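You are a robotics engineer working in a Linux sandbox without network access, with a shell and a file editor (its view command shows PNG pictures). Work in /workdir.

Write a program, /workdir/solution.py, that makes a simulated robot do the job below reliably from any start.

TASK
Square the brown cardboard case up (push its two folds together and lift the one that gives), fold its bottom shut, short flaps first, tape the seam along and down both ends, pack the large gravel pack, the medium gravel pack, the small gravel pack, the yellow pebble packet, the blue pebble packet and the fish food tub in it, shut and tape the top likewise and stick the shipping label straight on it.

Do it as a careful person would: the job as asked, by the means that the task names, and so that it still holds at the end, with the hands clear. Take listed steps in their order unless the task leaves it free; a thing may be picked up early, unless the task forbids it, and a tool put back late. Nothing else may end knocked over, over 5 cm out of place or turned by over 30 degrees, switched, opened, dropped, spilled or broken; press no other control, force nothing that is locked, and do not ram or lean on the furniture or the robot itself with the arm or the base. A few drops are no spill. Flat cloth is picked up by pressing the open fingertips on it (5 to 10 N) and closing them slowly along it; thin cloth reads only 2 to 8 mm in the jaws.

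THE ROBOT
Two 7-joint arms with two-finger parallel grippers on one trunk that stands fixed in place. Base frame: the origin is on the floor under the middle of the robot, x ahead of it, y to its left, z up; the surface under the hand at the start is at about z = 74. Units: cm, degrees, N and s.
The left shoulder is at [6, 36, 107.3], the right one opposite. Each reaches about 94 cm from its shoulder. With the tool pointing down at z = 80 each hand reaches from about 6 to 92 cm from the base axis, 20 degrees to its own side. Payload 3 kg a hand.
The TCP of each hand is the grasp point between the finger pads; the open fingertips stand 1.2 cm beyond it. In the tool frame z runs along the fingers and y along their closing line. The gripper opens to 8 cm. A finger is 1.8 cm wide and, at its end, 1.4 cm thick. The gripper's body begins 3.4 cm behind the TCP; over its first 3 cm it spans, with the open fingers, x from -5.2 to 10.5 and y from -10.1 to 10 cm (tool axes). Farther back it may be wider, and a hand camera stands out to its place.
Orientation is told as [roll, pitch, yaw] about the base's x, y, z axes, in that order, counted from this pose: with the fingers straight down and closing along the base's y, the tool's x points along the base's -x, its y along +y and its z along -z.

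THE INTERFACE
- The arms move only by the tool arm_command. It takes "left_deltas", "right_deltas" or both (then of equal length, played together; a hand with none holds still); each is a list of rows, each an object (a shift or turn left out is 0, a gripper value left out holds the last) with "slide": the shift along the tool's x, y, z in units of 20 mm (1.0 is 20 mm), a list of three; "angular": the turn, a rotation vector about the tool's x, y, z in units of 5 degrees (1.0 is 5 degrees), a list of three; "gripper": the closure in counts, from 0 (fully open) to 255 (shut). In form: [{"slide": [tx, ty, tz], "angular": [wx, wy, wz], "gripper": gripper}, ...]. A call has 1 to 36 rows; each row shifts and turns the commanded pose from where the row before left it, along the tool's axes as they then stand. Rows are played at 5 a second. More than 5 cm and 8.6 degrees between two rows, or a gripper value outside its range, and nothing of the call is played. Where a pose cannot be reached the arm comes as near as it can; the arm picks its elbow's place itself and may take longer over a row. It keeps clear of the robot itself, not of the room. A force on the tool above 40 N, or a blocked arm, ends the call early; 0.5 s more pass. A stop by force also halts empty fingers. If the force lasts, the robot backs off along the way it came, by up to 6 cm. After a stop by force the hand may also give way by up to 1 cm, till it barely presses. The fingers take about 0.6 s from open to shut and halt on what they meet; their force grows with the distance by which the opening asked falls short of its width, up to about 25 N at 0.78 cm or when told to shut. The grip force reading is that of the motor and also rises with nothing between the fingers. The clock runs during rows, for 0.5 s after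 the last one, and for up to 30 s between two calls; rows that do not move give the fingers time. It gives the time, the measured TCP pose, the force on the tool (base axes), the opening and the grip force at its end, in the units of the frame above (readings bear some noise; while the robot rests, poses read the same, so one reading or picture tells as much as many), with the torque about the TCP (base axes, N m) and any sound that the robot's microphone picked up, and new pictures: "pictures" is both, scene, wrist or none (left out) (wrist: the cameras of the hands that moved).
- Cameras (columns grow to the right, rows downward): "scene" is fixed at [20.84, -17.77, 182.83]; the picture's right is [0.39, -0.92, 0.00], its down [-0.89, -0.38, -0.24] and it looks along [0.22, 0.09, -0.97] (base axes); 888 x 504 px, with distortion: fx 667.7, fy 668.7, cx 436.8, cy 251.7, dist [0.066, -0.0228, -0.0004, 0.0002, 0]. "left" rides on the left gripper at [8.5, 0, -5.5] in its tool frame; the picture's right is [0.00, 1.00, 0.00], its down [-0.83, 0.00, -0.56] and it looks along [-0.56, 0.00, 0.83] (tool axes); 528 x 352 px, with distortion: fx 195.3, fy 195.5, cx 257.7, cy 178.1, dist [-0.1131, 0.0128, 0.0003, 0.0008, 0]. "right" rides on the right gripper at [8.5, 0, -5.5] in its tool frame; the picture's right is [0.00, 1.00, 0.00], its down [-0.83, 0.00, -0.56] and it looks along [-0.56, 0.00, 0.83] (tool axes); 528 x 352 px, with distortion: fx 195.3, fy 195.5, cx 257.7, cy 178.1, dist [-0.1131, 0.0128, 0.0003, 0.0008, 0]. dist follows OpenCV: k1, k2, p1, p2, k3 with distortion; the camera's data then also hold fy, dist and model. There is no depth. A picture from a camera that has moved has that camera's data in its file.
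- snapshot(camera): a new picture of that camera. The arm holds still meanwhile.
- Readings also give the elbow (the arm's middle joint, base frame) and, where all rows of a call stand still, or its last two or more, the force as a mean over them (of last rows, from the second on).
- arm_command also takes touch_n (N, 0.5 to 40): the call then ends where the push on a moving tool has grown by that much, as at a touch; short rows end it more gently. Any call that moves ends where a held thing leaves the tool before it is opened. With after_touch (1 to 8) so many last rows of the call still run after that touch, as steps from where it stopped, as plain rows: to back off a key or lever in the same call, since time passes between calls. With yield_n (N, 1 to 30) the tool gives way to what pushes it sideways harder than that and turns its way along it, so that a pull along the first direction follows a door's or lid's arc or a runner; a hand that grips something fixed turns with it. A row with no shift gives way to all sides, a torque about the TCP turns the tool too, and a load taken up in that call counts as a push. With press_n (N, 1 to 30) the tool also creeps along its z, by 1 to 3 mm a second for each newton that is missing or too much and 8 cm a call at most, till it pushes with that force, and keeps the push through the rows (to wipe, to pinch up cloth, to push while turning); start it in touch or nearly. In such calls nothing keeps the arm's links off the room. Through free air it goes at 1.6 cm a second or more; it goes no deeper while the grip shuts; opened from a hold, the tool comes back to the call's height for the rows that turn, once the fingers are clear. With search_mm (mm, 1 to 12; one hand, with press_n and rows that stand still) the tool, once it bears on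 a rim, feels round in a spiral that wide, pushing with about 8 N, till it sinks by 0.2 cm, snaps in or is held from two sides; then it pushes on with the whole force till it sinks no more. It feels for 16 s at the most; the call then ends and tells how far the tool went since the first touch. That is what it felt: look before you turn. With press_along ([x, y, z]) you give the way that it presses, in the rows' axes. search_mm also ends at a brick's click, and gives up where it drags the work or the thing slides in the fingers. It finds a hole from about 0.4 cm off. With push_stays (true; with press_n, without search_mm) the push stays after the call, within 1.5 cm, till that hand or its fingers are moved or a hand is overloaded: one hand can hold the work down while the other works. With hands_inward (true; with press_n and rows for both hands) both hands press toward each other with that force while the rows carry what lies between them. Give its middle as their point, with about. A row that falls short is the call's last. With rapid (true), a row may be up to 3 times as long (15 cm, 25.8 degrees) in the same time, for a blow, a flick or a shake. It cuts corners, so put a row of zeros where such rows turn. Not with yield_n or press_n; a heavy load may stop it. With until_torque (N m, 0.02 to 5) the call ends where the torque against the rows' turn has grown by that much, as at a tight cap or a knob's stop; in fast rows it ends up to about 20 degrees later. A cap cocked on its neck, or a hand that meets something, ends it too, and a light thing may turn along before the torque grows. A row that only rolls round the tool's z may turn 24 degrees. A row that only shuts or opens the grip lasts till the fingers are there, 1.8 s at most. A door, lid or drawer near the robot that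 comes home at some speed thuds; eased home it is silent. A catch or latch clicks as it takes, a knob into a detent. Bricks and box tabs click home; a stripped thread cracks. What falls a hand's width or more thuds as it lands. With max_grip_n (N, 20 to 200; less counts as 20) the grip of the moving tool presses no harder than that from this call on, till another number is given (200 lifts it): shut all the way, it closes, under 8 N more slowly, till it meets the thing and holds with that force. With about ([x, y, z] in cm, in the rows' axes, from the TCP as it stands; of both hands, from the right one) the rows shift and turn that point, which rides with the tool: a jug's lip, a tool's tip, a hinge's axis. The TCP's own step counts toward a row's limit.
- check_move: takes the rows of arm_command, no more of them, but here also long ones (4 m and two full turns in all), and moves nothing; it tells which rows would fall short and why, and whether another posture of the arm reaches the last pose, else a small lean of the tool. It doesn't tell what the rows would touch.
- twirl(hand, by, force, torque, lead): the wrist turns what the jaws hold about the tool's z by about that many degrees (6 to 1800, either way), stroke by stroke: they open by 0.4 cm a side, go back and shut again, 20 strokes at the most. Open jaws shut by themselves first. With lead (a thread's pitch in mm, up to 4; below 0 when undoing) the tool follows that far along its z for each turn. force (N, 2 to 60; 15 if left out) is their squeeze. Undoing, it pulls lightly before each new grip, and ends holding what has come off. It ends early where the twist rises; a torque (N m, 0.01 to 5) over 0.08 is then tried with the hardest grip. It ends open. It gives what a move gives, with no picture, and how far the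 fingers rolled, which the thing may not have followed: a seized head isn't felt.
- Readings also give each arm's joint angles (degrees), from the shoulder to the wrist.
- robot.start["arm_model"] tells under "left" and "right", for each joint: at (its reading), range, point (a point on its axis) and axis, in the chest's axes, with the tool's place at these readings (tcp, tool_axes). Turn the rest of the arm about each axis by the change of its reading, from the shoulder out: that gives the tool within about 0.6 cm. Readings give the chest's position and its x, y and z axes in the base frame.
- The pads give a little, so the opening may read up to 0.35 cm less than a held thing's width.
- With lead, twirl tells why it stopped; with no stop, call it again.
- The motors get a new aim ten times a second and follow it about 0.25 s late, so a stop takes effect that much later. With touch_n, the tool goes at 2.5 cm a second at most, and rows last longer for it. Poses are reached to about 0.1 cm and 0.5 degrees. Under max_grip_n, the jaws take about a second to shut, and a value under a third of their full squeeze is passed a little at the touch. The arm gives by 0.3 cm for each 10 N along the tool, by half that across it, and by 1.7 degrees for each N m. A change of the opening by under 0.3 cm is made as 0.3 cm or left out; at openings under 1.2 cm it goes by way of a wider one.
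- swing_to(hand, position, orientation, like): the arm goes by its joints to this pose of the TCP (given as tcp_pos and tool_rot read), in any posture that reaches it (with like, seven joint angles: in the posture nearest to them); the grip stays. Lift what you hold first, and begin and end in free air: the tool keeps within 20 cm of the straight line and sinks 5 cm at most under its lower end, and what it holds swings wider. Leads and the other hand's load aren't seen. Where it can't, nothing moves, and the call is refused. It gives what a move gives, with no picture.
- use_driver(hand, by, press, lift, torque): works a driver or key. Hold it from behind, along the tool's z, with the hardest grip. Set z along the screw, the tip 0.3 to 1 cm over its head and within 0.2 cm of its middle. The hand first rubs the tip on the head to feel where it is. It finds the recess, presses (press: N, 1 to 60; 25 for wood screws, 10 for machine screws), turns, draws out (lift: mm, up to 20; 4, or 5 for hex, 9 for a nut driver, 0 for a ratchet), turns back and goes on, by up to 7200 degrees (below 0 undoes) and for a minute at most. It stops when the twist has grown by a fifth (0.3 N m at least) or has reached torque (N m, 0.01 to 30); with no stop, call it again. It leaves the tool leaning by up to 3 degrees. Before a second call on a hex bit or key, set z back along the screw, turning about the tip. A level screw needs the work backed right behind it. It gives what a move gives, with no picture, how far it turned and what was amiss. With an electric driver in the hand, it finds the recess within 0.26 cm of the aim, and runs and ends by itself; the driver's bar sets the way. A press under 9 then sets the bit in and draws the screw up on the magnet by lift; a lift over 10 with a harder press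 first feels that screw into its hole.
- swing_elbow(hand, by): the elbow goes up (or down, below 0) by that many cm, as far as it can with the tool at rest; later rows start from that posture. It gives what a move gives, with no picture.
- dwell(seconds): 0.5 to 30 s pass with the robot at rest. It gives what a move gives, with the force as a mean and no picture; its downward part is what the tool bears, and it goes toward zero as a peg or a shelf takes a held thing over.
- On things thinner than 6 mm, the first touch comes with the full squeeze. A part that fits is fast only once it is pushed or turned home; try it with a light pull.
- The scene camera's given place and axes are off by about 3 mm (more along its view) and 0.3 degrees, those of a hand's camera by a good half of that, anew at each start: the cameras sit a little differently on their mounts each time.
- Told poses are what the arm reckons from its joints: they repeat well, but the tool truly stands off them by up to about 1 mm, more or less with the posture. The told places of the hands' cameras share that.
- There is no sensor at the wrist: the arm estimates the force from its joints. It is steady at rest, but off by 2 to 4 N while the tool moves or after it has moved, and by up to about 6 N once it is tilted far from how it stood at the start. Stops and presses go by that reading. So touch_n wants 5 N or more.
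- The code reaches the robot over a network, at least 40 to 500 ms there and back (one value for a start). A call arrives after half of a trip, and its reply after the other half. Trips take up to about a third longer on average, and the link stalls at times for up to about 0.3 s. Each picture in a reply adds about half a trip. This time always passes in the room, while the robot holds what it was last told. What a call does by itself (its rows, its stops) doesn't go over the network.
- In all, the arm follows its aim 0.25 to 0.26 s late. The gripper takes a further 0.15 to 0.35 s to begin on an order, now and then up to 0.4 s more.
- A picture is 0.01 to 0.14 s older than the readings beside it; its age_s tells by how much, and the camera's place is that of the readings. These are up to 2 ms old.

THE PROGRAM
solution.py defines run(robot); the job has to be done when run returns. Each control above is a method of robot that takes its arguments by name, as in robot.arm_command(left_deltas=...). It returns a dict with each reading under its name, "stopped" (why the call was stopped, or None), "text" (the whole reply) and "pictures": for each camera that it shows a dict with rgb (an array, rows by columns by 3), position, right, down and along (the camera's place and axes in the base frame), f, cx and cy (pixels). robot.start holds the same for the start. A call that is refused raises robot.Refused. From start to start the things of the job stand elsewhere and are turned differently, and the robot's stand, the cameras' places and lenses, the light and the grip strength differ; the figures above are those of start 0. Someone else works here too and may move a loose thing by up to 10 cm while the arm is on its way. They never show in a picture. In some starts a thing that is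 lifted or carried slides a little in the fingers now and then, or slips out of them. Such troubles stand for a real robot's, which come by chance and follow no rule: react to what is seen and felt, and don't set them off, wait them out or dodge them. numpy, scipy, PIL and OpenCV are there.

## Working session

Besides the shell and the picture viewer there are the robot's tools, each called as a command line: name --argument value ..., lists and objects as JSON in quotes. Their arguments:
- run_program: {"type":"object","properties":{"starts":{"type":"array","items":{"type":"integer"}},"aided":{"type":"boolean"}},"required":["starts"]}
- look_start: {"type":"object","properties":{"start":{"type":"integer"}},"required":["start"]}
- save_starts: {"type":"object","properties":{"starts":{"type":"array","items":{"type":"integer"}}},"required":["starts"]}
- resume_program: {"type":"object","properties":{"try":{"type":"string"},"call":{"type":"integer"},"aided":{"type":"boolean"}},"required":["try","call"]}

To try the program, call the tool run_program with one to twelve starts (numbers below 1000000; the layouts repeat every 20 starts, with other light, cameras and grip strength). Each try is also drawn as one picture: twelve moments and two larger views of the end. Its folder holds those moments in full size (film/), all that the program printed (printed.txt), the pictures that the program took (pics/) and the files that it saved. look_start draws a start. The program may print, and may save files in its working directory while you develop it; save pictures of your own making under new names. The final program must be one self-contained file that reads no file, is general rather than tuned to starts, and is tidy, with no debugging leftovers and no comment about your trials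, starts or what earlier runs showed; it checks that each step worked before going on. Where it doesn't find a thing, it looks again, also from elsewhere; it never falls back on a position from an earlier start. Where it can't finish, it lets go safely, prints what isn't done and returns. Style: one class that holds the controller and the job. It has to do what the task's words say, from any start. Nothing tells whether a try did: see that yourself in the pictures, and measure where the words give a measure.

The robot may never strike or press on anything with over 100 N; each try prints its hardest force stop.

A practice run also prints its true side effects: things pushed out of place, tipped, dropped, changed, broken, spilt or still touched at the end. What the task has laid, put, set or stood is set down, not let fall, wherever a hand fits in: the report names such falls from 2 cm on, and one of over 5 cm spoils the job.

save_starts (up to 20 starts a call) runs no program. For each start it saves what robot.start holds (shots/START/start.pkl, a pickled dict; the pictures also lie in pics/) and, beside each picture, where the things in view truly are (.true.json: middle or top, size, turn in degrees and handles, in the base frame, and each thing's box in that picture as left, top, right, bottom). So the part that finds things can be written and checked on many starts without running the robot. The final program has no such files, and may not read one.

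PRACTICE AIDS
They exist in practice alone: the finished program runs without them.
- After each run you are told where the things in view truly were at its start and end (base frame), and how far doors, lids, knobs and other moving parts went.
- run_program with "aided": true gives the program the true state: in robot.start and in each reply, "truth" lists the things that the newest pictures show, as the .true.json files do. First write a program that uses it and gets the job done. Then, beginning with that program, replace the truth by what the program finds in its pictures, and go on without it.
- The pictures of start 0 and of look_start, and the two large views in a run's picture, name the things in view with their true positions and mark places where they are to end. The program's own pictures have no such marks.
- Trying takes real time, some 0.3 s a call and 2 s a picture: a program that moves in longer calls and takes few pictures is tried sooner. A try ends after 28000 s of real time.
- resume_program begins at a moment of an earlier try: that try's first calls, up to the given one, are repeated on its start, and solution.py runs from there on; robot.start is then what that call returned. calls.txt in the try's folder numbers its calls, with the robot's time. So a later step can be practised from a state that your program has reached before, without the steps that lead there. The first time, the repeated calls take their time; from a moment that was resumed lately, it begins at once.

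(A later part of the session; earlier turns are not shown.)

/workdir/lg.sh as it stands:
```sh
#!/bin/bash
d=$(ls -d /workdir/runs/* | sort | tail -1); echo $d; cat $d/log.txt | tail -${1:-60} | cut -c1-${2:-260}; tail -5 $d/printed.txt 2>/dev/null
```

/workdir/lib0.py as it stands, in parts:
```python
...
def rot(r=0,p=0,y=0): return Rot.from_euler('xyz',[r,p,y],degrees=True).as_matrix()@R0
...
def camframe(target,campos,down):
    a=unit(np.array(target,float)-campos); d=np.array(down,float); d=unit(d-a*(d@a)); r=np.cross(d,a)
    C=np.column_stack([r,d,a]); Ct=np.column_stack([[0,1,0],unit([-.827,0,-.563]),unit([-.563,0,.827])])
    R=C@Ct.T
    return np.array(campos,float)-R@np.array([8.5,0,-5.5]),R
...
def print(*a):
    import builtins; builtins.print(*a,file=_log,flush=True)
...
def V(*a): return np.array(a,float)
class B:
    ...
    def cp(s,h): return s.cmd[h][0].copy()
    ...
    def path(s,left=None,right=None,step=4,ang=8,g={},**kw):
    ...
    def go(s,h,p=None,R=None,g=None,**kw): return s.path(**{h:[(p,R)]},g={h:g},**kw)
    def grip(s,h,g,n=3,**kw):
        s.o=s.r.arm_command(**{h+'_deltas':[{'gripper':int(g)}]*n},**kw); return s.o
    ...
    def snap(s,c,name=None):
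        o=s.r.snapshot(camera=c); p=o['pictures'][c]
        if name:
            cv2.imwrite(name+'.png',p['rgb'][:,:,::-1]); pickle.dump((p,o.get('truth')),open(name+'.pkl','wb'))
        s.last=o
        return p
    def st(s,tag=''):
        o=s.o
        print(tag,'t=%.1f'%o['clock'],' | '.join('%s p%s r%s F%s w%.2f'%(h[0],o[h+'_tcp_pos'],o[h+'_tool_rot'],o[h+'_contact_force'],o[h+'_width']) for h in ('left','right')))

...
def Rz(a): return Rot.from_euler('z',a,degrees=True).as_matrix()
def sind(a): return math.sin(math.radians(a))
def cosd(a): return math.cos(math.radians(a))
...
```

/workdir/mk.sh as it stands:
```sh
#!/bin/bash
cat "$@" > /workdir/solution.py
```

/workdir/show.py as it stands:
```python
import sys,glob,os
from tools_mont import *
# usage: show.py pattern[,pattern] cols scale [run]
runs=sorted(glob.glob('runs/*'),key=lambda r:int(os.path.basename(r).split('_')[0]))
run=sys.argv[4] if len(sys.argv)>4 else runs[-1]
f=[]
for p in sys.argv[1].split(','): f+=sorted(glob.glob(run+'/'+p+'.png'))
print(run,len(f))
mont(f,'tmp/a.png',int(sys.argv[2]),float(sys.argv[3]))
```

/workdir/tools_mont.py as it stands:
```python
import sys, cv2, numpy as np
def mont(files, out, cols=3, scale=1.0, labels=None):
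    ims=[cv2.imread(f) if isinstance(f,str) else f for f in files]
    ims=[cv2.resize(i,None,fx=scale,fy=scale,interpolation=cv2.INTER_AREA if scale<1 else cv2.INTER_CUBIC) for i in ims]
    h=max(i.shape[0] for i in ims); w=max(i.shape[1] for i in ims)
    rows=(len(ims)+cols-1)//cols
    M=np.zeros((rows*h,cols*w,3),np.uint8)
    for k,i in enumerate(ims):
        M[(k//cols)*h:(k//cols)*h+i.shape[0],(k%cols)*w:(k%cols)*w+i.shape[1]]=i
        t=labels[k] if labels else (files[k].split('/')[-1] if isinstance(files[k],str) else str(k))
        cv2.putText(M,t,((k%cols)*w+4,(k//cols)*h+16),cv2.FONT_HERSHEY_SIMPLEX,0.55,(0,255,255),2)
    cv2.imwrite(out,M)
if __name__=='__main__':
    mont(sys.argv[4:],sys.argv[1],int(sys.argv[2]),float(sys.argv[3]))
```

```bash
cd /workdir; cat >> lib0.py <<'E'
def gunpose(c,az,phi,pitch=21,ug=-4.8):
    s=V(cosd(az),sind(az),0); z=V(0,0,1)
    u=-(cosd(phi)*s+sind(phi)*z); v=-sind(phi)*s+cosd(phi)*z; G=np.column_stack([u,v,np.cross(u,v)])
    return V(*c)+G@V(ug-14.1,3.35,0),G@rot(0,-pitch,0)
E
cat > e6.py <<'E'
seen=set()
def tp(b,tag=''):
    o=b.o; T=o.get('truth') or []
    extra=[l for l in o['text'].split('\n') if not l.startswith(('left_','right_','clock','chest'))]
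    print(tag,'p',np.round(o['right_tcp_pos'],1),'F',o['right_contact_force'],'T',o['right_torque'],'w',o['right_width'],extra)
    for t in T:
        if 'tape' in t['name'] or 'strip' in t['name']: print('      ',{k:v for k,v in t.items() if k!='box'})
def shot(b,name):
    b.snap('left',name); b.o=b.last if 'right_tcp_pos' in b.last else b.o
    for t in b.last.get('truth') or []:
        if 'tape' in t['name'] or 'strip' in t['name']: print('      *',name,{k:v for k,v in t.items() if k!='box'})
def run(robot):
    b=B(robot)
    G=Rz(10); h=V(49,-67,76.9)+G@V(-4.8,-1.7,0); R=G@rot(0,-21,0)
    b.path(left=[(V(40,25,110),rot())],right=[(h-R[:,2]*10,R)])
    b.go('right',h,step=2); b.grip('right',255,5); tp(b,'grip')
    b.go('right',h+V(0,0,20),step=1.5); tp(b,'lift')
    X=46.5
    b.go('right',*gunpose((X,-45,85),-90,90)); tp(b)
    b.go('right',*gunpose((X,-27,79),-90,90)); tp(b)
    p,R=camframe(V(X,-28,78),V(33,-12,88),V(0,0,1)); p,R=camframe(V(X,-30,78),V(31,-19,88),V(0,0,1))
    b.go('left',V(30,0,105),rot(0,0,-140)); b.go('left',p,R); b.st(); shot(b,'t0')
    b.go('right',*gunpose((X,-27,74),-90,90),touch_n=7,step=0.3); tp(b,'touch'); shot(b,'t1')
    p=b.cp('right')
    for i in range(6):
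        b.go('right',p+V(0,-2*(i+1),0),step=0.7); tp(b,'drag')
        if i%2: shot(b,'t2_%d'%i)
    p=b.cp('right')
    b.go('right',p+V(0,0,2),step=0.7); tp(b,'lift'); shot(b,'t3')
    c=V(X,-39,78.3)
    for f in (100,110,120,130,140):
        b.go('right',*gunpose(c,-90,f),ang=3); tp(b,'tilt%d'%f); shot(b,'t4_%d'%f)
    for i in range(4):
        b.go('right',*gunpose(c+V(0,-2*(i+1),0),-90,140),step=0.7); tp(b,'pull'); shot(b,'t5_%d'%i)
E
./mk.sh lib0.py dbg.py e6.py
```

```text
(no output)
```

run_program --starts '[0]' --aided true

```text
start 0: the program ran to its end; ended at 48 s after 40 calls; force stops 0; side effects: tape gun is still touched; picture: runs/013_start0/film.png
truly, at the start (base frame, cm): large gravel pack middle [37.7, 2.0, 76.3], turned -92.0 degrees; brown cardboard case inside top [44.5, -20.0, 82.3], turned -90.0 degrees; medium gravel pack middle [46.0, 2.0, 76.0], turned -89.0 degrees; small gravel pack middle [54.3, 2.0, 75.8], turned -86.0 degrees; yellow pebble packet middle [37.7, 12.7, 75.7], turned -88.0 degrees; blue pebble packet middle [46.0, 12.7, 75.7], turned -93.0 degrees; fish food tub middle [54.3, 12.7, 76.3], turned -90.0 degrees; shipping label middle [66.5, -55.0, 81.5], turned -90.0 degrees; brown cardboard case back wall middle [49.0, -36.0, 75.0], turned to 178.0 degrees (shut 90.0, open 0.0); brown cardboard case back bottom flap middle [40.0, -36.0, 75.0], turned to 0.0 degrees (shut 90.0, open 0.0); brown cardboard case back top flap middle [58.0, -36.0, 75.0], turned to 0.0 degrees (shut 90.0, open 0.0); order tray middle [46.0, 6.5, 74.6], turned -90.0 degrees; brown cardboard case front bottom flap middle [40.0, -20.0, 74.1], turned to 0.0 degrees (shut 90.0, open 0.0); brown cardboard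 case front top flap middle [58.0, -20.0, 74.1], turned to 0.0 degrees (shut 90.0, open 0.0); brown cardboard case left bottom flap middle [40.3, -16.0, 74.8], turned to 0.0 degrees (shut 90.0, open 0.0); brown cardboard case left wall middle [49.0, -16.0, 74.8], turned to 2.0 degrees (shut 90.0, open 0.0)
truly, at the end (base frame, cm): brown cardboard case middle [49.0, -20.0, 74.6], turned -90.0 degrees; large gravel pack middle [37.7, 2.0, 76.3], turned -92.0 degrees; brown cardboard case inside top [44.5, -20.3, 82.7], turned -90.0 degrees; medium gravel pack middle [46.0, 2.0, 76.0], turned -89.0 degrees; small gravel pack middle [54.3, 2.0, 75.8], turned -86.0 degrees; yellow pebble packet middle [37.7, 12.7, 75.7], turned -88.0 degrees; blue pebble packet middle [46.0, 12.7, 75.7], turned -93.0 degrees; fish food tub middle [54.3, 12.7, 76.3], turned -90.0 degrees; shipping label middle [66.5, -55.0, 81.5], turned -90.0 degrees; blue tape gun middle [46.5, -33.0, 83.6], turned -89.0 degrees; brown cardboard case front bottom flap middle [40.0, -20.0, 74.6], turned to 0.0 degrees (shut 90.0, open 0.0); brown cardboard case back wall middle [49.0, -36.0, 74.9], turned to 178.0 degrees (shut 90.0, open 0.0); brown cardboard case left bottom flap middle [40.3, -16.0, 75.3], turned to 0.0 degrees (shut 90.0, open 0.0); brown cardboard case back bottom flap middle [40.0, -36.0, 74.9], turned to 0.0 degrees (shut 90.0, open 0.0); brown cardboard case left wall middle [49.0, -16.0, 75.3], turned to 2.0 degrees (shut 90.0, open 0.0); brown cardboard case back top flap middle [58.0, -36.0, 74.9], turned to 0.0 degrees (shut 90.0, open 0.0)
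truly, parts that move: brown cardboard case back wall turns from 90 (shut) to 0 (open) degrees: 178 at the start, 178 to 178 on the way, 178 at the end; brown cardboard case back bottom flap turns from 90 (shut) to 0 (open) degrees: 0 at the start, 0 to 0 on the way, 0 at the end; brown cardboard case back top flap turns from 90 (shut) to 0 (open) degrees: 0 at the start, 0 to 0 on the way, 0 at the end; brown cardboard case front bottom flap turns from 90 (shut) to 0 (open) degrees: 0 at the start, 0 to 0 on the way, 0 at the end; brown cardboard case front top flap turns from 90 (shut) to 0 (open) degrees: 0 at the start, 0 to 0 on the way, 0 at the end; brown cardboard case left bottom flap turns from 90 (shut) to 0 (open) degrees: 0 at the start, 0 to 0 on the way, 0 at the end; brown cardboard case left wall turns from 90 (shut) to 0 (open) degrees: 2 at the start, 2 to 2 on the way, 2 at the end; brown cardboard case left top flap turns from 90 (shut) to 0 (open) degrees: 0 at the start, 0 to 0 on the way, 0 at the end
```

```bash
cd /workdir; ./lg.sh 80 300; python3 show.py 't*' 4 0.8
```

```text
/workdir/runs/013_start0
grip p [ 44.6 -69.5  76.9] F [1.7, -0.2, 1.3] T [0.02, 0.49, 0.16] w 2.2 ["right joints allow a turn about the tool's z of: [240.0, -90.0]"]
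       {'name': 'blue tape gun', 'centre': [49.2, -67.0, 76.9], 'size': [30.7, 12.5, 5.8], 'yaw': 10.0, 'tilt': 0, 'foot_top_z': [74.0, 79.8], 'handles': [[40.3, -70.3, 76.9]]}
lift p [ 44.6 -69.6  96.8] F [0.6, 0.8, -5.1] T [-0.38, 0.24, -0.01] w 2.2 ["right joints allow a turn about the tool's z of: [190.0, -130.0]"]
       {'name': 'blue tape gun', 'centre': [49.3, -67.0, 96.8], 'size': [30.7, 12.5, 5.8], 'yaw': 10.0, 'tilt': 0, 'foot_top_z': [93.9, 99.7], 'handles': [[40.4, -70.3, 96.8]]}
 p [ 46.6 -41.6 103.9] F [-0.7, -0.9, -2.7] T [0.51, -0.42, -0.09] w 2.2 ["right joints allow a turn about the tool's z of: [200.0, -210.0]"]
       {'name': 'blue tape gun', 'centre': [46.6, -39.9, 98.9], 'size': [30.7, 12.5, 5.8], 'yaw': 8.0, 'tilt': 89, 'foot_top_z': [83.5, 114.3], 'handles': [[46.5, -41.7, 108.2]]}
 p [ 46.5 -23.6  97.8] F [-3.1, -1.0, -2.5] T [0.53, -0.39, -0.04] w 2.2 ["right joints allow a turn about the tool's z of: [180.0, -280.0]"]
       {'name': 'blue tape gun', 'centre': [46.5, -21.9, 92.7], 'size': [30.7, 12.5, 5.8], 'yaw': -61.0, 'tilt': 90, 'foot_top_z': [77.4, 108.1], 'handles': [[46.5, -23.6, 102.1]]}
 t=22.6 l p[39.19, -24.88, 87.15] r[0.0, -28.1, -35.2] F[-1.0, -1.3, 2.0] w8.02 | r p[46.53, -23.7, 97.83] r[-0.3, 68.9, -0.3] F[-2.4, -0.3, -3.4] w2.20
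      * t0 {'name': 'blue tape gun', 'centre': [46.6, -22.0, 92.7], 'size': [30.7, 12.5, 5.8], 'yaw': -10.0, 'tilt': 89, 'foot_top_z': [77.3, 108.2], 'handles': [[46.5, -23.7, 102.1]]}
  stopped: stopped in row 10 (right hand): the force on the tool changed by as much as was asked; the commanded pose now 
touch p [ 46.5 -23.7  95.6] F [-2.5, -0.2, -2.3] T [0.32, -0.56, 0.12] w 2.2 ["right joints allow a turn about the tool's z of: [130.0, -280.0]", "stopped in row 10 (right hand): the force on the tool changed by as much as was asked; the commanded pose now lies on the row's line, as far along as the
       {'name': 'blue tape gun', 'centre': [46.6, -22.0, 90.6], 'size': [30.7, 12.5, 5.8], 'yaw': -11.0, 'tilt': 89, 'foot_top_z': [75.1, 106.0], 'handles': [[46.4, -23.7, 99.9]]}
      * t1 {'name': 'blue tape gun', 'centre': [46.6, -21.9, 90.6], 'size': [30.7, 12.5, 5.8], 'yaw': -11.0, 'tilt': 89, 'foot_top_z': [75.2, 106.0], 'handles': [[46.4, -23.7, 99.9]]}
drag p [ 46.5 -25.7  95.7] F [-2.7, 0.1, -3.0] T [0.61, -0.42, 0.13] w 2.2 ["right joints allow a turn about the tool's z of: [130.0, -280.0]"]
       {'name': 'blue tape gun', 'centre': [46.6, -24.0, 90.6], 'size': [30.7, 12.5, 5.8], 'yaw': -10.0, 'tilt': 89, 'foot_top_z': [75.2, 106.0], 'handles': [[46.4, -25.7, 99.9]]}
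drag p [ 46.5 -27.7  95.6] F [-1.4, 1.3, -1.9] T [0.39, -0.26, 0.23] w 2.2 ["right joints allow a turn about the tool's z of: [140.0, -280.0]"]
       {'name': 'blue tape gun', 'centre': [46.5, -26.0, 90.5], 'size': [30.7, 12.5, 5.8], 'yaw': -18.0, 'tilt': 89, 'foot_top_z': [75.1, 106.0], 'handles': [[46.4, -27.7, 99.9]]}
      * t2_1 {'name': 'blue tape gun', 'centre': [46.5, -26.0, 90.5], 'size': [30.7, 12.5, 5.8], 'yaw': -18.0, 'tilt': 89, 'foot_top_z': [75.1, 106.0], 'handles': [[46.4, -27.7, 99.9]]}
drag p [ 46.5 -29.7  95.7] F [-2.9, 0.6, -4.1] T [0.45, -0.26, -0.03] w 2.2 ["right joints allow a turn about the tool's z of: [140.0, -280.0]"]
       {'name': 'blue tape gun', 'centre': [46.6, -28.0, 90.6], 'size': [30.7, 12.5, 5.8], 'yaw': -10.0, 'tilt': 89, 'foot_top_z': [75.2, 106.0], 'handles': [[46.4, -29.7, 99.9]]}
drag p [ 46.5 -31.7  95.6] F [-2.4, 0.5, -4.3] T [0.27, -0.42, 0.24] w 2.2 ["right joints allow a turn about the tool's z of: [140.0, -280.0]"]
       {'name': 'blue tape gun', 'centre': [46.6, -30.0, 90.6], 'size': [30.7, 12.5, 5.8], 'yaw': -10.0, 'tilt': 89, 'foot_top_z': [75.2, 106.0], 'handles': [[46.4, -31.7, 99.9]]}
      * t2_3 {'name': 'blue tape gun', 'centre': [46.6, -30.0, 90.6], 'size': [30.7, 12.5, 5.8], 'yaw': -10.0, 'tilt': 89, 'foot_top_z': [75.2, 106.0], 'handles': [[46.4, -31.7, 99.9]]}
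drag p [ 46.5 -33.6  95.6] F [-1.9, 1.1, -3.0] T [0.42, -0.37, 0.18] w 2.2 ["right joints allow a turn about the tool's z of: [150.0, -280.0]"]
       {'name': 'blue tape gun', 'centre': [46.6, -31.9, 90.6], 'size': [30.7, 12.5, 5.8], 'yaw': -9.0, 'tilt': 89, 'foot_top_z': [75.2, 106.0], 'handles': [[46.4, -33.7, 99.9]]}
drag p [ 46.5 -35.7  95.6] F [-2.1, 0.4, -3.8] T [0.31, -0.36, 0.05] w 2.2 ["right joints allow a turn about the tool's z of: [150.0, -270.0]"]
       {'name': 'blue tape gun', 'centre': [46.5, -34.0, 90.6], 'size': [30.7, 12.5, 5.8], 'yaw': -9.0, 'tilt': 89, 'foot_top_z': [75.1, 106.0], 'handles': [[46.4, -35.7, 99.9]]}
      * t2_5 {'name': 'blue tape gun', 'centre': [46.5, -34.0, 90.6], 'size': [30.7, 12.5, 5.8], 'yaw': -10.0, 'tilt': 89, 'foot_top_z': [75.1, 106.0], 'handles': [[46.4, -35.7, 99.9]]}
lift p [ 46.5 -35.7  97.6] F [-2.1, 0.1, -4.3] T [0.27, -0.36, 0.01] w 2.2 ["right joints allow a turn about the tool's z of: [150.0, -280.0]"]
       {'name': 'blue tape gun', 'centre': [46.5, -34.0, 92.5], 'size': [30.7, 12.5, 5.8], 'yaw': -10.0, 'tilt': 89, 'foot_top_z': [77.1, 107.9], 'handles': [[46.4, -35.7, 101.9]]}
      * t3 {'name': 'blue tape gun', 'centre': [46.5, -34.0, 92.5], 'size': [30.7, 12.5, 5.8], 'yaw': -10.0, 'tilt': 89, 'foot_top_z': [77.1, 107.9], 'handles': [[46.4, -35.7, 101.9]]}
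tilt100 p [ 46.5 -32.4  96.3] F [-2.8, -1.8, -3.4] T [0.5, -0.47, -0.23] w 2.2 ["right joints allow a turn about the tool's z of: [140.0, -290.0]"]
       {'name': 'blue tape gun', 'centre': [46.5, -31.6, 91.0], 'size': [30.7, 12.5, 5.8], 'yaw': -86.0, 'tilt': 89, 'foot_top_z': [74.8, 107.2], 'handles': [[46.4, -31.7, 100.5]]}
      * t4_100 {'name': 'blue tape gun', 'centre': [46.5, -31.6, 91.0], 'size': [30.7, 12.5, 5.8], 'yaw': -86.0, 'tilt': 89, 'foot_top_z': [74.8, 107.2], 'handles': [[46.4, -31.7, 100.5]]}
tilt110 p [ 46.4 -29.4  94.9] F [-2.2, -2.1, -2.7] T [0.72, -0.54, -0.08] w 2.2 ["right joints allow a turn about the tool's z of: [120.0, -300.0]"]
       {'name': 'blue tape gun', 'centre': [46.5, -29.5, 89.5], 'size': [30.7, 12.5, 5.8], 'yaw': -88.0, 'tilt': 89, 'foot_top_z': [72.9, 106.1], 'handles': [[46.4, -28.0, 98.9]]}
      * t4_110 {'name': 'blue tape gun', 'centre': [46.5, -29.5, 89.5], 'size': [30.7, 12.5, 5.8], 'yaw': -88.0, 'tilt': 89, 'foot_top_z': [72.9, 106.1], 'handles': [[46.4, -28.0, 98.9]]}
tilt120 p [ 46.4 -26.7  93. ] F [-2.7, -1.3, -2.9] T [0.58, -0.62, 0.07] w 2.2 ["right joints allow a turn about the tool's z of: [110.0, -300.0]"]
       {'name': 'blue tape gun', 'centre': [46.5, -27.7, 87.7], 'size': [30.7, 12.5, 5.8], 'yaw': -89.0, 'tilt': 89, 'foot_top_z': [71.3, 104.2], 'handles': [[46.4, -24.6, 96.7]]}
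      * t4_120 {'name': 'blue tape gun', 'centre': [46.5, -27.7, 87.7], 'size': [30.7, 12.5, 5.8], 'yaw': -88.0, 'tilt': 89, 'foot_top_z': [71.3, 104.2], 'handles': [[46.3, -24.6, 96.7]]}
tilt130 p [ 46.4 -24.3  90.6] F [-2.2, -1.4, -2.7] T [0.63, -0.48, 0.03] w 2.2 ["right joints allow a turn about the tool's z of: [90.0, -310.0]"]
       {'name': 'blue tape gun', 'centre': [46.5, -26.2, 85.6], 'size': [30.7, 12.5, 5.8], 'yaw': -89.0, 'tilt': 89, 'foot_top_z': [69.8, 101.4], 'handles': [[46.4, -21.6, 93.9]]}
      * t4_130 {'name': 'blue tape gun', 'centre': [46.5, -26.2, 85.6], 'size': [30.7, 12.5, 5.8], 'yaw': -89.0, 'tilt': 89, 'foot_top_z': [69.8, 101.5], 'handles': [[46.4, -21.6, 93.9]]}
tilt140 p [ 46.5 -22.3  88.2] F [-2.4, -0.4, 9.4] T [0.34, -0.41, -0.11] w 2.2 ["right joints allow a turn about the tool's z of: [80.0, -320.0]"]
       {'name': 'blue tape gun', 'centre': [46.5, -25.1, 83.7], 'size': [30.7, 12.5, 5.8], 'yaw': -89.0, 'tilt': 90, 'foot_top_z': [69.1, 98.3], 'handles': [[46.4, -19.0, 91.0]]}
      * t4_140 {'name': 'blue tape gun', 'centre': [46.5, -25.1, 83.7], 'size': [30.7, 12.5, 5.8], 'yaw': -89.0, 'tilt': 90, 'foot_top_z': [69.1, 98.3], 'handles': [[46.4, -19.0, 91.0]]}
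pull p [ 46.5 -24.1  88.3] F [-3.6, 3.8, 10.1] T [0.7, -0.13, 0.01] w 2.2 ["right joints allow a turn about the tool's z of: [80.0, -320.0]"]
       {'name': 'blue tape gun', 'centre': [46.5, -26.9, 83.7], 'size': [30.7, 12.5, 5.8], 'yaw': -89.0, 'tilt': 90, 'foot_top_z': [69.0, 98.4], 'handles': [[46.4, -20.9, 91.1]]}
      * t5_0 {'name': 'blue tape gun', 'centre': [46.5, -26.9, 83.7], 'size': [30.7, 12.5, 5.8], 'yaw': -89.0, 'tilt': 90, 'foot_top_z': [69.0, 98.4], 'handles': [[46.4, -20.9, 91.1]]}
pull p [ 46.5 -26.2  88.3] F [-2.9, 4.1, 9.9] T [0.61, -0.41, 0.0] w 2.2 ["right joints allow a turn about the tool's z of: [80.0, -320.0]"]
       {'name': 'blue tape gun', 'centre': [46.5, -29.0, 83.7], 'size': [30.7, 12.5, 5.8], 'yaw': -89.0, 'tilt': 90, 'foot_top_z': [69.0, 98.4], 'handles': [[46.5, -23.0, 91.1]]}
      * t5_1 {'name': 'blue tape gun', 'centre': [46.5, -29.0, 83.7], 'size': [30.7, 12.5, 5.8], 'yaw': -89.0, 'tilt': 90, 'foot_top_z': [69.0, 98.4], 'handles': [[46.5, -23.0, 91.1]]}
pull p [ 46.5 -28.2  88.2] F [-3.0, 4.0, 10.1] T [0.51, -0.13, 0.28] w 2.2 ["right joints allow a turn about the tool's z of: [90.0, -310.0]"]
       {'name': 'blue tape gun', 'centre': [46.5, -31.0, 83.6], 'size': [30.7, 12.5, 5.8], 'yaw': -89.0, 'tilt': 90, 'foot_top_z': [69.0, 98.3], 'handles': [[46.5, -25.0, 91.0]]}
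      * t5_2 {'name': 'blue tape gun', 'centre': [46.5, -31.0, 83.6], 'size': [30.7, 12.5, 5.8], 'yaw': -89.0, 'tilt': 90, 'foot_top_z': [69.0, 98.3], 'handles': [[46.5, -25.0, 91.0]]}
pull p [ 46.5 -30.2  88.2] F [-3.3, 3.1, 9.3] T [0.69, -0.34, -0.03] w 2.2 ["right joints allow a turn about the tool's z of: [90.0, -310.0]"]
       {'name': 'blue tape gun', 'centre': [46.5, -33.0, 83.6], 'size': [30.7, 12.5, 5.8], 'yaw': -90.0, 'tilt': 90, 'foot_top_z': [68.9, 98.2], 'handles': [[46.5, -26.9, 90.9]]}
      * t5_3 {'name': 'blue tape gun', 'centre': [46.5, -33.0, 83.6], 'size': [30.7, 12.5, 5.8], 'yaw': -89.0, 'tilt': 90, 'foot_top_z': [68.9, 98.2], 'handles': [[46.5, -26.9, 90.9]]}
runs/013_start0 15
```

View /workdir/tmp/a.png

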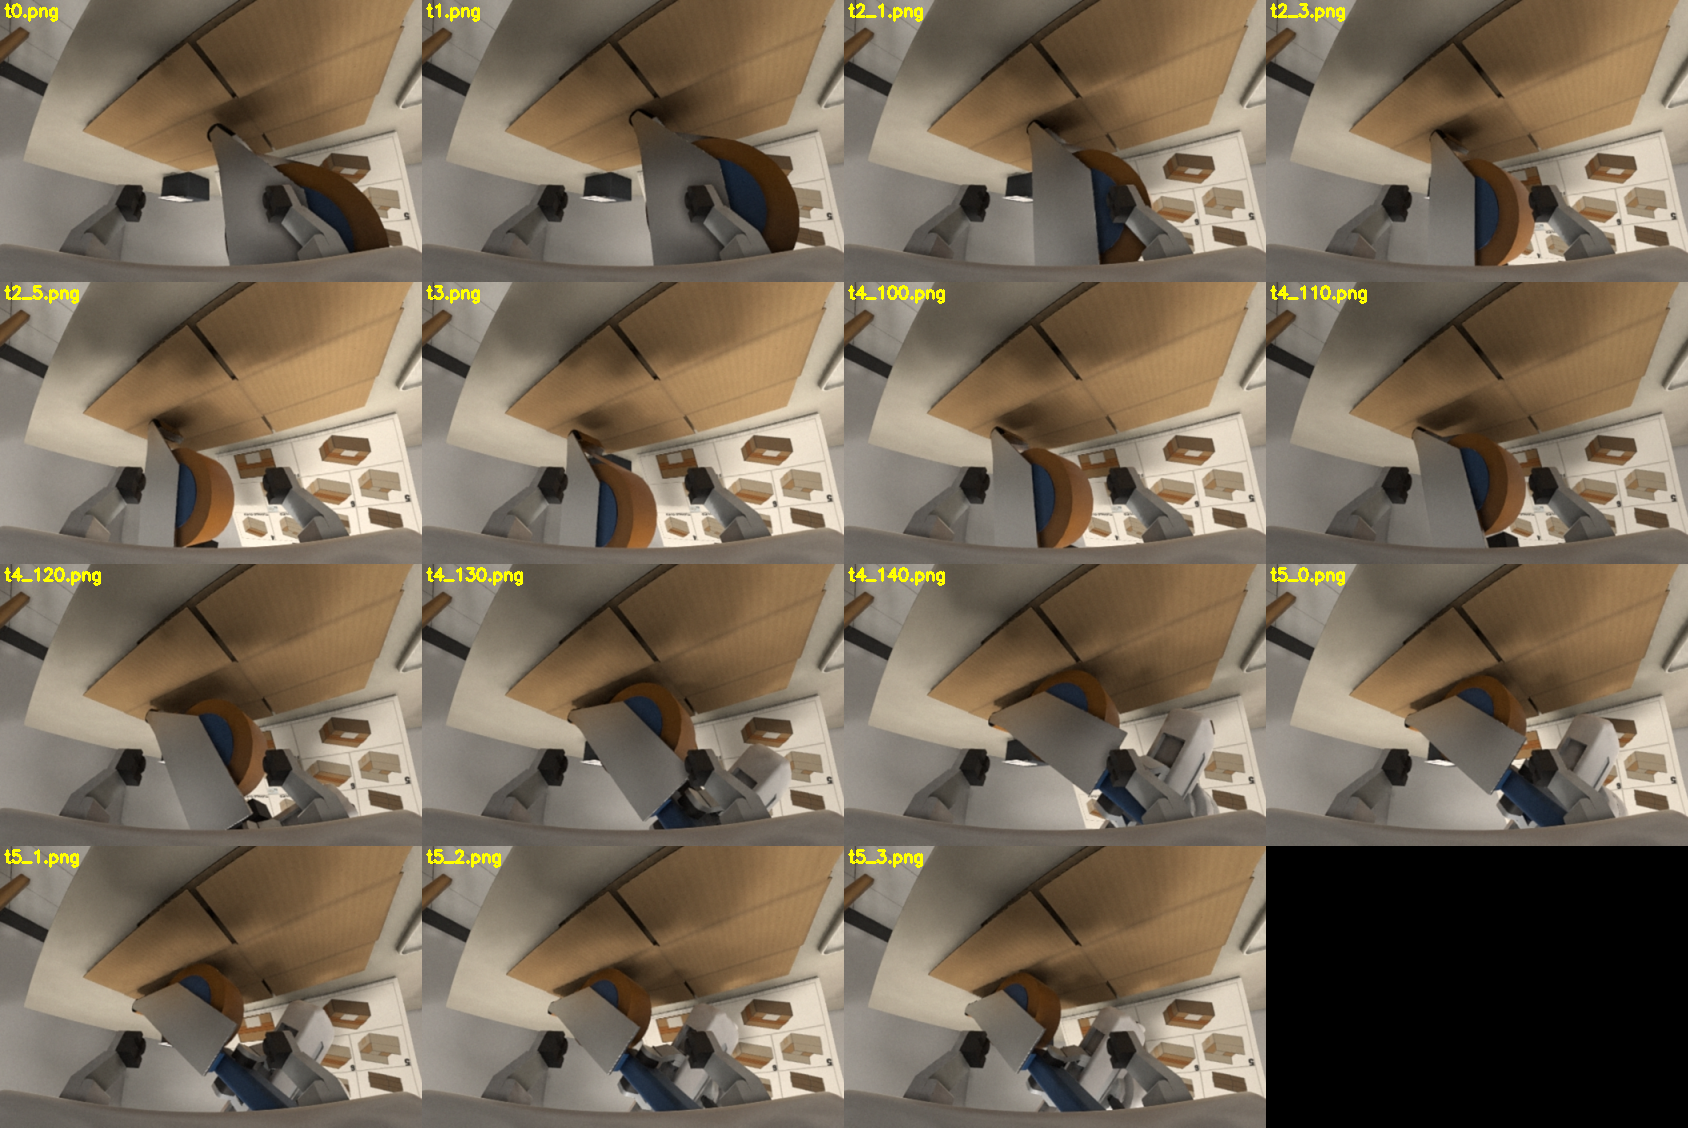

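```bash
cd /workdir; cat > gdbg.py <<'E'
def tl(T):
    return ['%s %s'%(t['name'],[v for k,v in t.items() if k in('centre','size','top')] if 'gun' not in t['name'] else t['centre']) for t in T or [] if 'tape' in t['name'] or 'strip' in t['name']]
def tp(b,tag=''):
    o=b.o
    extra=[l[:80] for l in o['text'].split('\n') if not l.startswith(('left','right','clock','chest','stopped'))]
    print(tag,np.round(o['right_tcp_pos'],1),'F',o['right_contact_force'],'T',o['right_torque'],'w',o['right_width'],*extra,*tl(o.get('truth')))
def shot(b,name,c='left'): b.snap(c,name)
E
cat > e6.py <<'E'
def run(robot):
    b=B(robot)
    G=Rz(10); h=V(49,-67,76.9)+G@V(-4.8,-1.7,0); R=G@rot(0,-21,0)
    b.path(left=[(V(40,25,110),rot())],right=[(h-R[:,2]*10,R)])
    b.go('right',h,step=2); b.grip('right',255,5); tp(b,'grip')
    b.go('right',h+V(0,0,20),step=1.5); tp(b,'lift')
    X=46.5
    b.go('right',*gunpose((X,-45,85),-90,90)); tp(b)
    b.go('right',*gunpose((X,-27,79),-90,90)); tp(b)
    p,R=camframe(V(X,-30,78),V(33,-17,88),V(0,0,1))
    b.go('left',V(30,0,105),rot(0,0,-140)); b.go('left',p,R); shot(b,'t0')
    for z in (76.8,76.6,76.4,76.2,76.0):
        b.go('right',*gunpose((X,-27,z),-90,90),step=0.3); tp(b,'z%.1f'%z)
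    p=b.cp('right')
    for i in range(6):
        b.go('right',p+V(0,-2*(i+1),0),step=0.7); tp(b,'drag')
        if i%2: shot(b,'t2_%d'%i)
    p=b.cp('right')
    b.go('right',p+V(0,0,2.5),step=0.7); tp(b,'lift'); shot(b,'t3')
    c=V(X,-39,79)
    for f in (100,110,120,130,135):
        b.go('right',*gunpose(c,-90,f),ang=3); tp(b,'tilt%d'%f); shot(b,'t4_%d'%f)
    for i in range(3):
        b.go('right',*gunpose(c+V(0,-2*(i+1),0),-90,135),step=0.7); tp(b,'pull'); shot(b,'t5_%d'%i)
E
./mk.sh lib0.py dbg.py gdbg.py e6.py
```

```text
(no output)
```

run_program --starts '[0]' --aided true

```text
start 0: the program ran to its end; ended at 49 s after 41 calls; force stops 0; side effects: tape gun is still touched; picture: runs/014_start0/film.png
truly, at the start (base frame, cm): large gravel pack middle [37.7, 2.0, 76.3], turned -92.0 degrees; brown cardboard case inside top [44.5, -20.0, 82.3], turned -90.0 degrees; medium gravel pack middle [46.0, 2.0, 76.0], turned -89.0 degrees; small gravel pack middle [54.3, 2.0, 75.8], turned -86.0 degrees; yellow pebble packet middle [37.7, 12.7, 75.7], turned -88.0 degrees; blue pebble packet middle [46.0, 12.7, 75.7], turned -93.0 degrees; fish food tub middle [54.3, 12.7, 76.3], turned -90.0 degrees; shipping label middle [66.5, -55.0, 81.5], turned -90.0 degrees; brown cardboard case back wall middle [49.0, -36.0, 75.0], turned to 178.0 degrees (shut 90.0, open 0.0); brown cardboard case back bottom flap middle [40.0, -36.0, 75.0], turned to 0.0 degrees (shut 90.0, open 0.0); brown cardboard case back top flap middle [58.0, -36.0, 75.0], turned to 0.0 degrees (shut 90.0, open 0.0); order tray middle [46.0, 6.5, 74.6], turned -90.0 degrees; brown cardboard case front bottom flap middle [40.0, -20.0, 74.1], turned to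 0.0 degrees (shut 90.0, open 0.0); brown cardboard case front top flap middle [58.0, -20.0, 74.1], turned to 0.0 degrees (shut 90.0, open 0.0); brown cardboard case left bottom flap middle [40.3, -16.0, 74.8], turned to 0.0 degrees (shut 90.0, open 0.0); brown cardboard case left wall middle [49.0, -16.0, 74.8], turned to 2.0 degrees (shut 90.0, open 0.0)
truly, at the end (base frame, cm): large gravel pack middle [37.7, 2.0, 76.3], turned -92.0 degrees; brown cardboard case inside top [44.5, -20.0, 82.3], turned -90.0 degrees; medium gravel pack middle [46.0, 2.0, 76.0], turned -89.0 degrees; small gravel pack middle [54.3, 2.0, 75.8], turned -86.0 degrees; yellow pebble packet middle [37.7, 12.7, 75.7], turned -88.0 degrees; blue pebble packet middle [46.0, 12.7, 75.7], turned -93.0 degrees; fish food tub middle [54.3, 12.7, 76.3], turned -90.0 degrees; shipping label middle [66.5, -55.0, 81.5], turned -90.0 degrees; blue tape gun middle [47.4, -31.8, 84.8], turned -77.0 degrees; brown cardboard case front bottom flap middle [40.0, -20.0, 74.1], turned to -0.0 degrees (shut 90.0, open 0.0); brown cardboard case left bottom flap middle [40.3, -16.0, 74.8], turned to 0.0 degrees (shut 90.0, open 0.0); brown cardboard case back wall middle [49.0, -36.0, 75.0], turned to 178.0 degrees (shut 90.0, open 0.0); brown cardboard case back bottom flap middle [40.0, -36.0, 75.0], turned to 0.0 degrees (shut 90.0, open 0.0); brown cardboard case left wall middle [49.0, -16.0, 74.8], turned to 2.0 degrees (shut 90.0, open 0.0); brown cardboard case back top flap middle [58.0, -36.0, 75.0], turned to 0.0 degrees (shut 90.0, open 0.0); brown cardboard case front top flap middle [58.0, -20.0, 74.1], turned to -0.0 degrees (shut 90.0, open 0.0)
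truly, parts that move: brown cardboard case back wall turns from 90 (shut) to 0 (open) degrees: 178 at the start, 178 to 178 on the way, 178 at the end; brown cardboard case back bottom flap turns from 90 (shut) to 0 (open) degrees: 0 at the start, 0 to 0 on the way, 0 at the end; brown cardboard case back top flap turns from 90 (shut) to 0 (open) degrees: 0 at the start, 0 to 0 on the way, 0 at the end; brown cardboard case front bottom flap turns from 90 (shut) to 0 (open) degrees: 0 at the start, 0 to 0 on the way, -0 at the end; brown cardboard case front top flap turns from 90 (shut) to 0 (open) degrees: 0 at the start, 0 to 0 on the way, -0 at the end; brown cardboard case left bottom flap turns from 90 (shut) to 0 (open) degrees: 0 at the start, 0 to 0 on the way, 0 at the end; brown cardboard case left wall turns from 90 (shut) to 0 (open) degrees: 2 at the start, 2 to 2 on the way, 2 at the end; brown cardboard case left top flap turns from 90 (shut) to 0 (open) degrees: 0 at the start, 0 to 0 on the way, 0 at the end
```

```bash
cd /workdir; ./lg.sh 80 300; python3 show.py 't*' 4 0.8
```

```text
/workdir/runs/014_start0
grip [ 44.5 -69.5  76.9] F [0.4, 0.2, 2.5] T [0.02, 0.49, 0.16] w 2.2 blue tape gun [49.2, -66.9, 76.9]
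lift [ 44.6 -69.5  96.8] F [0.6, 0.8, -5.0] T [-0.39, 0.26, 0.01] w 2.2 blue tape gun [49.3, -67.0, 96.8]
 [ 46.6 -41.7 103.8] F [-1.4, -0.2, -3.2] T [0.53, -0.34, 0.1] w 2.2 blue tape gun [46.6, -39.9, 98.8]
 [ 46.5 -23.6  97.8] F [-3.2, -1.1, -2.9] T [0.31, -0.43, 0.01] w 2.2 blue tape gun [46.6, -21.9, 92.7]
z76.8 [ 46.6 -23.7  95.8] F [-0.6, -3.5, 2.4] T [0.22, -0.57, -0.12] w 2.2 blue tape gun [47.5, -22.1, 90.4]
z76.6 [ 46.6 -23.7  95.8] F [-1.0, -2.4, 8.4] T [0.05, -0.63, -0.1] w 2.2 blue tape gun [47.5, -22.1, 90.4]
z76.4 [ 46.6 -23.6  95.8] F [-2.8, -0.8, 15.4] T [0.06, -0.66, -0.08] w 2.24 blue tape gun [47.5, -22.1, 90.4]
z76.2 [ 46.6 -23.6  95.5] F [-3.7, 0.2, 14.2] T [-0.07, -0.71, -0.06] w 2.28 blue tape gun [47.6, -22.2, 90.2]
z76.0 [ 46.6 -23.6  95.3] F [-3.4, 0.5, 13.5] T [-0.16, -0.63, 0.01] w 2.36 blue tape gun [47.7, -22.3, 90.0]
drag [ 46.6 -25.6  95.1] F [-3.0, 1.5, 6.9] T [-0.12, -0.61, 0.16] w 2.36 blue tape gun [48.0, -24.3, 90.0]
drag [ 46.6 -27.6  95. ] F [-3.1, 0.8, 5.0] T [0.05, -0.58, 0.1] w 2.28 blue tape gun [48.2, -26.2, 90.0]
drag [ 46.6 -29.7  94.9] F [-1.9, 0.5, 2.7] T [0.32, -0.58, 0.12] w 2.2 blue tape gun [48.4, -28.0, 90.1]
drag [ 46.6 -31.7  94.8] F [-2.5, 0.6, 3.7] T [0.1, -0.65, 0.04] w 2.2 blue tape gun [48.4, -30.0, 90.0]
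drag [ 46.5 -33.7  94.8] F [-1.3, 1.1, 0.1] T [0.04, -0.47, 0.25] w 2.2 blue tape gun [48.3, -32.0, 89.9]
drag [ 46.5 -35.8  94.7] F [-2.4, 0.6, -2.5] T [0.23, -0.38, 0.09] w 2.2 blue tape gun [48.3, -34.0, 89.9]
lift [ 46.5 -35.7  97.3] F [-2.3, -1.1, -4.7] T [0.34, -0.01, 0.0] w 2.2 blue tape gun [48.3, -34.0, 92.4]
tilt100 [ 46.6 -32.5  96.8] F [-2.3, -0.7, -2.8] T [0.26, -0.46, -0.06] w 2.2 blue tape gun [48.4, -31.6, 91.8]
tilt110 [ 46.5 -29.4  95.4] F [-1.7, -1.7, -2.8] T [0.51, -0.38, 0.01] w 2.2 blue tape gun [48.3, -29.4, 90.3]
tilt120 [ 46.5 -26.7  93.6] F [-1.7, -1.5, -3.4] T [0.58, -0.3, 0.12] w 2.2 blue tape gun [48.3, -27.6, 88.5]
tilt130 [ 46.5 -24.5  91.2] F [-3.1, -6.6, 0.6] T [1.1, -0.31, 0.12] w 2.39 blue tape gun [48.1, -25.8, 86.1]
tilt135 [ 46.6 -23.7  90.2] F [0.6, -11.8, 8.6] T [1.04, -0.08, 0.18] w 2.55 blue tape gun [48.0, -25.0, 85.0]
pull [ 46.5 -25.3  89.9] F [-2.2, 0.3, -2.3] T [0.65, -0.2, 0.09] w 2.24 blue tape gun [47.4, -27.7, 84.9]
pull [ 46.5 -27.3  89.8] F [-2.0, 1.7, -3.9] T [0.55, -0.18, 0.07] w 2.2 blue tape gun [47.4, -29.8, 84.9]
pull [ 46.6 -29.3  89.9] F [-2.2, 0.7, -4.0] T [0.78, -0.4, -0.03] w 2.2 blue tape gun [47.5, -31.8, 84.8]
runs/014_start0 13
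```

View /workdir/tmp/a.png

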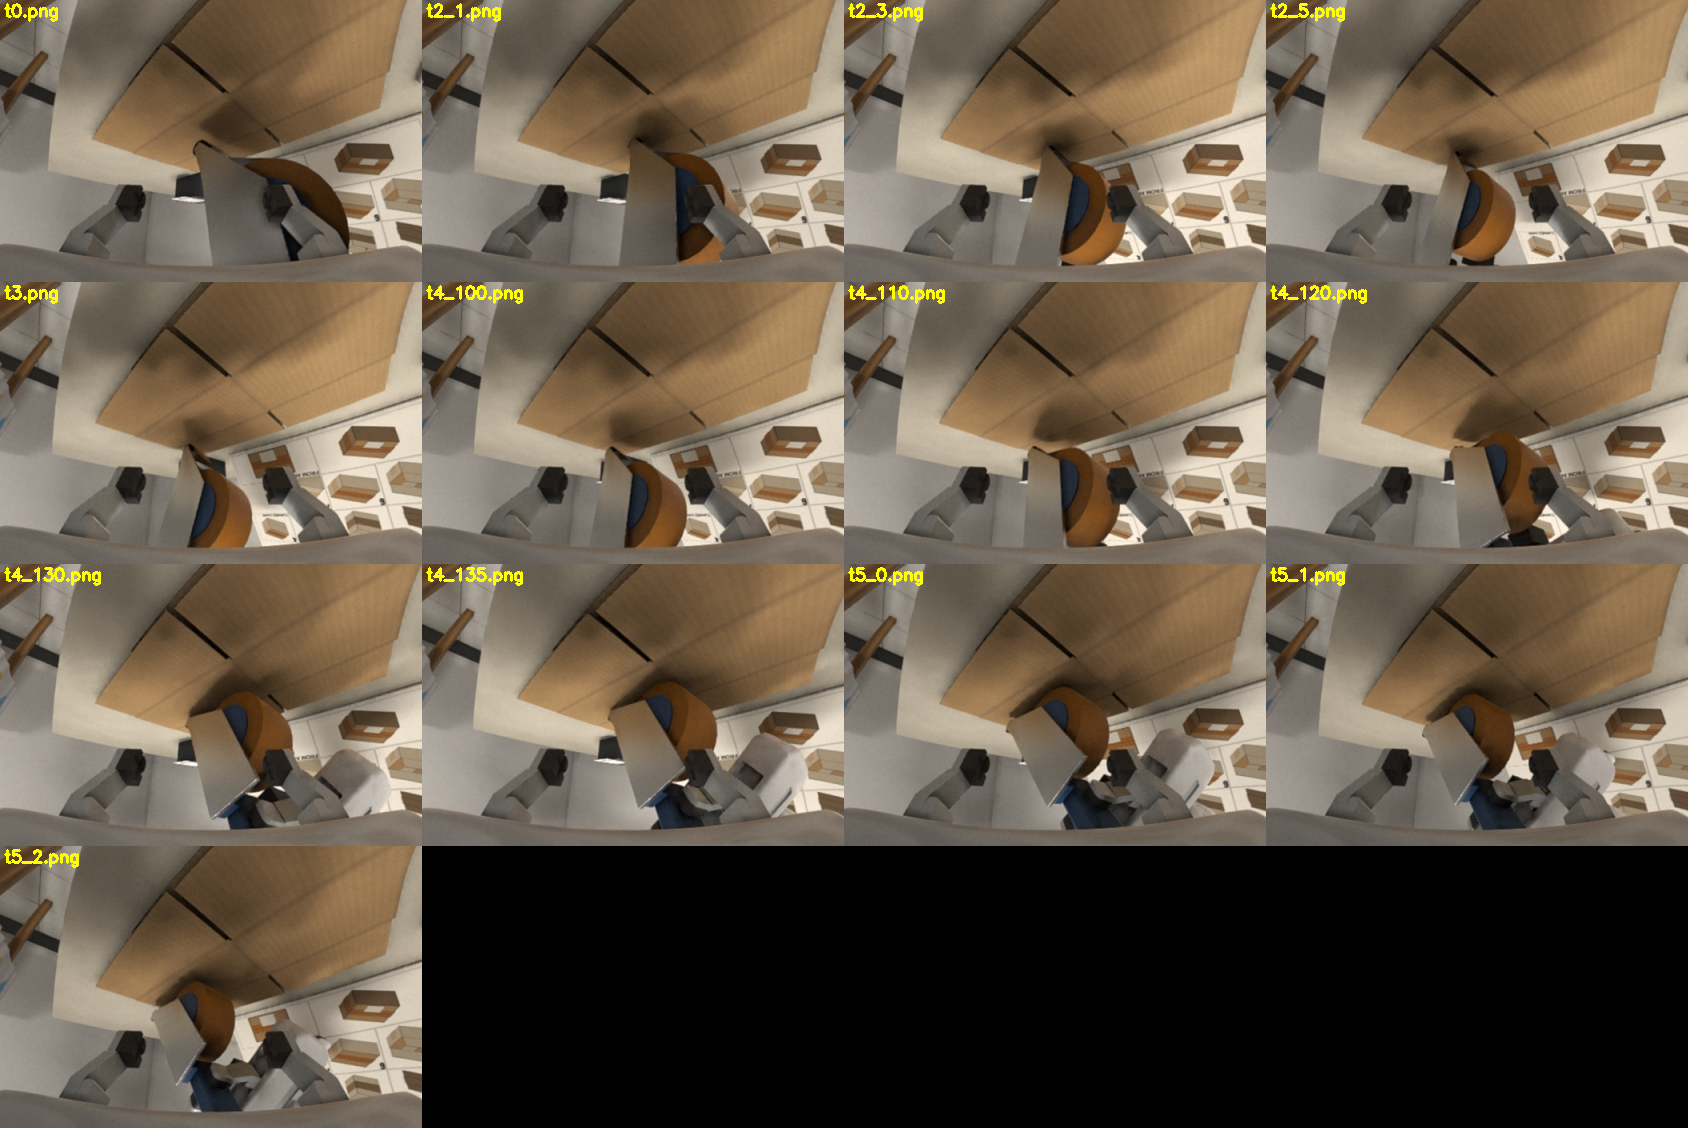

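```bash
cd /workdir; python3 - <<'E'
import cv2, numpy as np
from tools_mont import mont
r='runs/004_start0/'
def c(n,x,y,s=70): return cv2.resize(cv2.imread(r+n+'.png')[max(0,y-s):y+s,max(0,x-s):x+s],None,fx=3.6,fy=3.6,interpolation=cv2.INTER_CUBIC)
mont([c('n0',235,140),c('n2',245,125),c('q1',280,150)],'tmp/a.png',3,1,labels=['n0','n2','q1'])
mont([r+n+'.png' for n in ('n1','n3','n5','q0','q2','r0')],'tmp/b.png',3,1)
E
```

```text
(no output)
```

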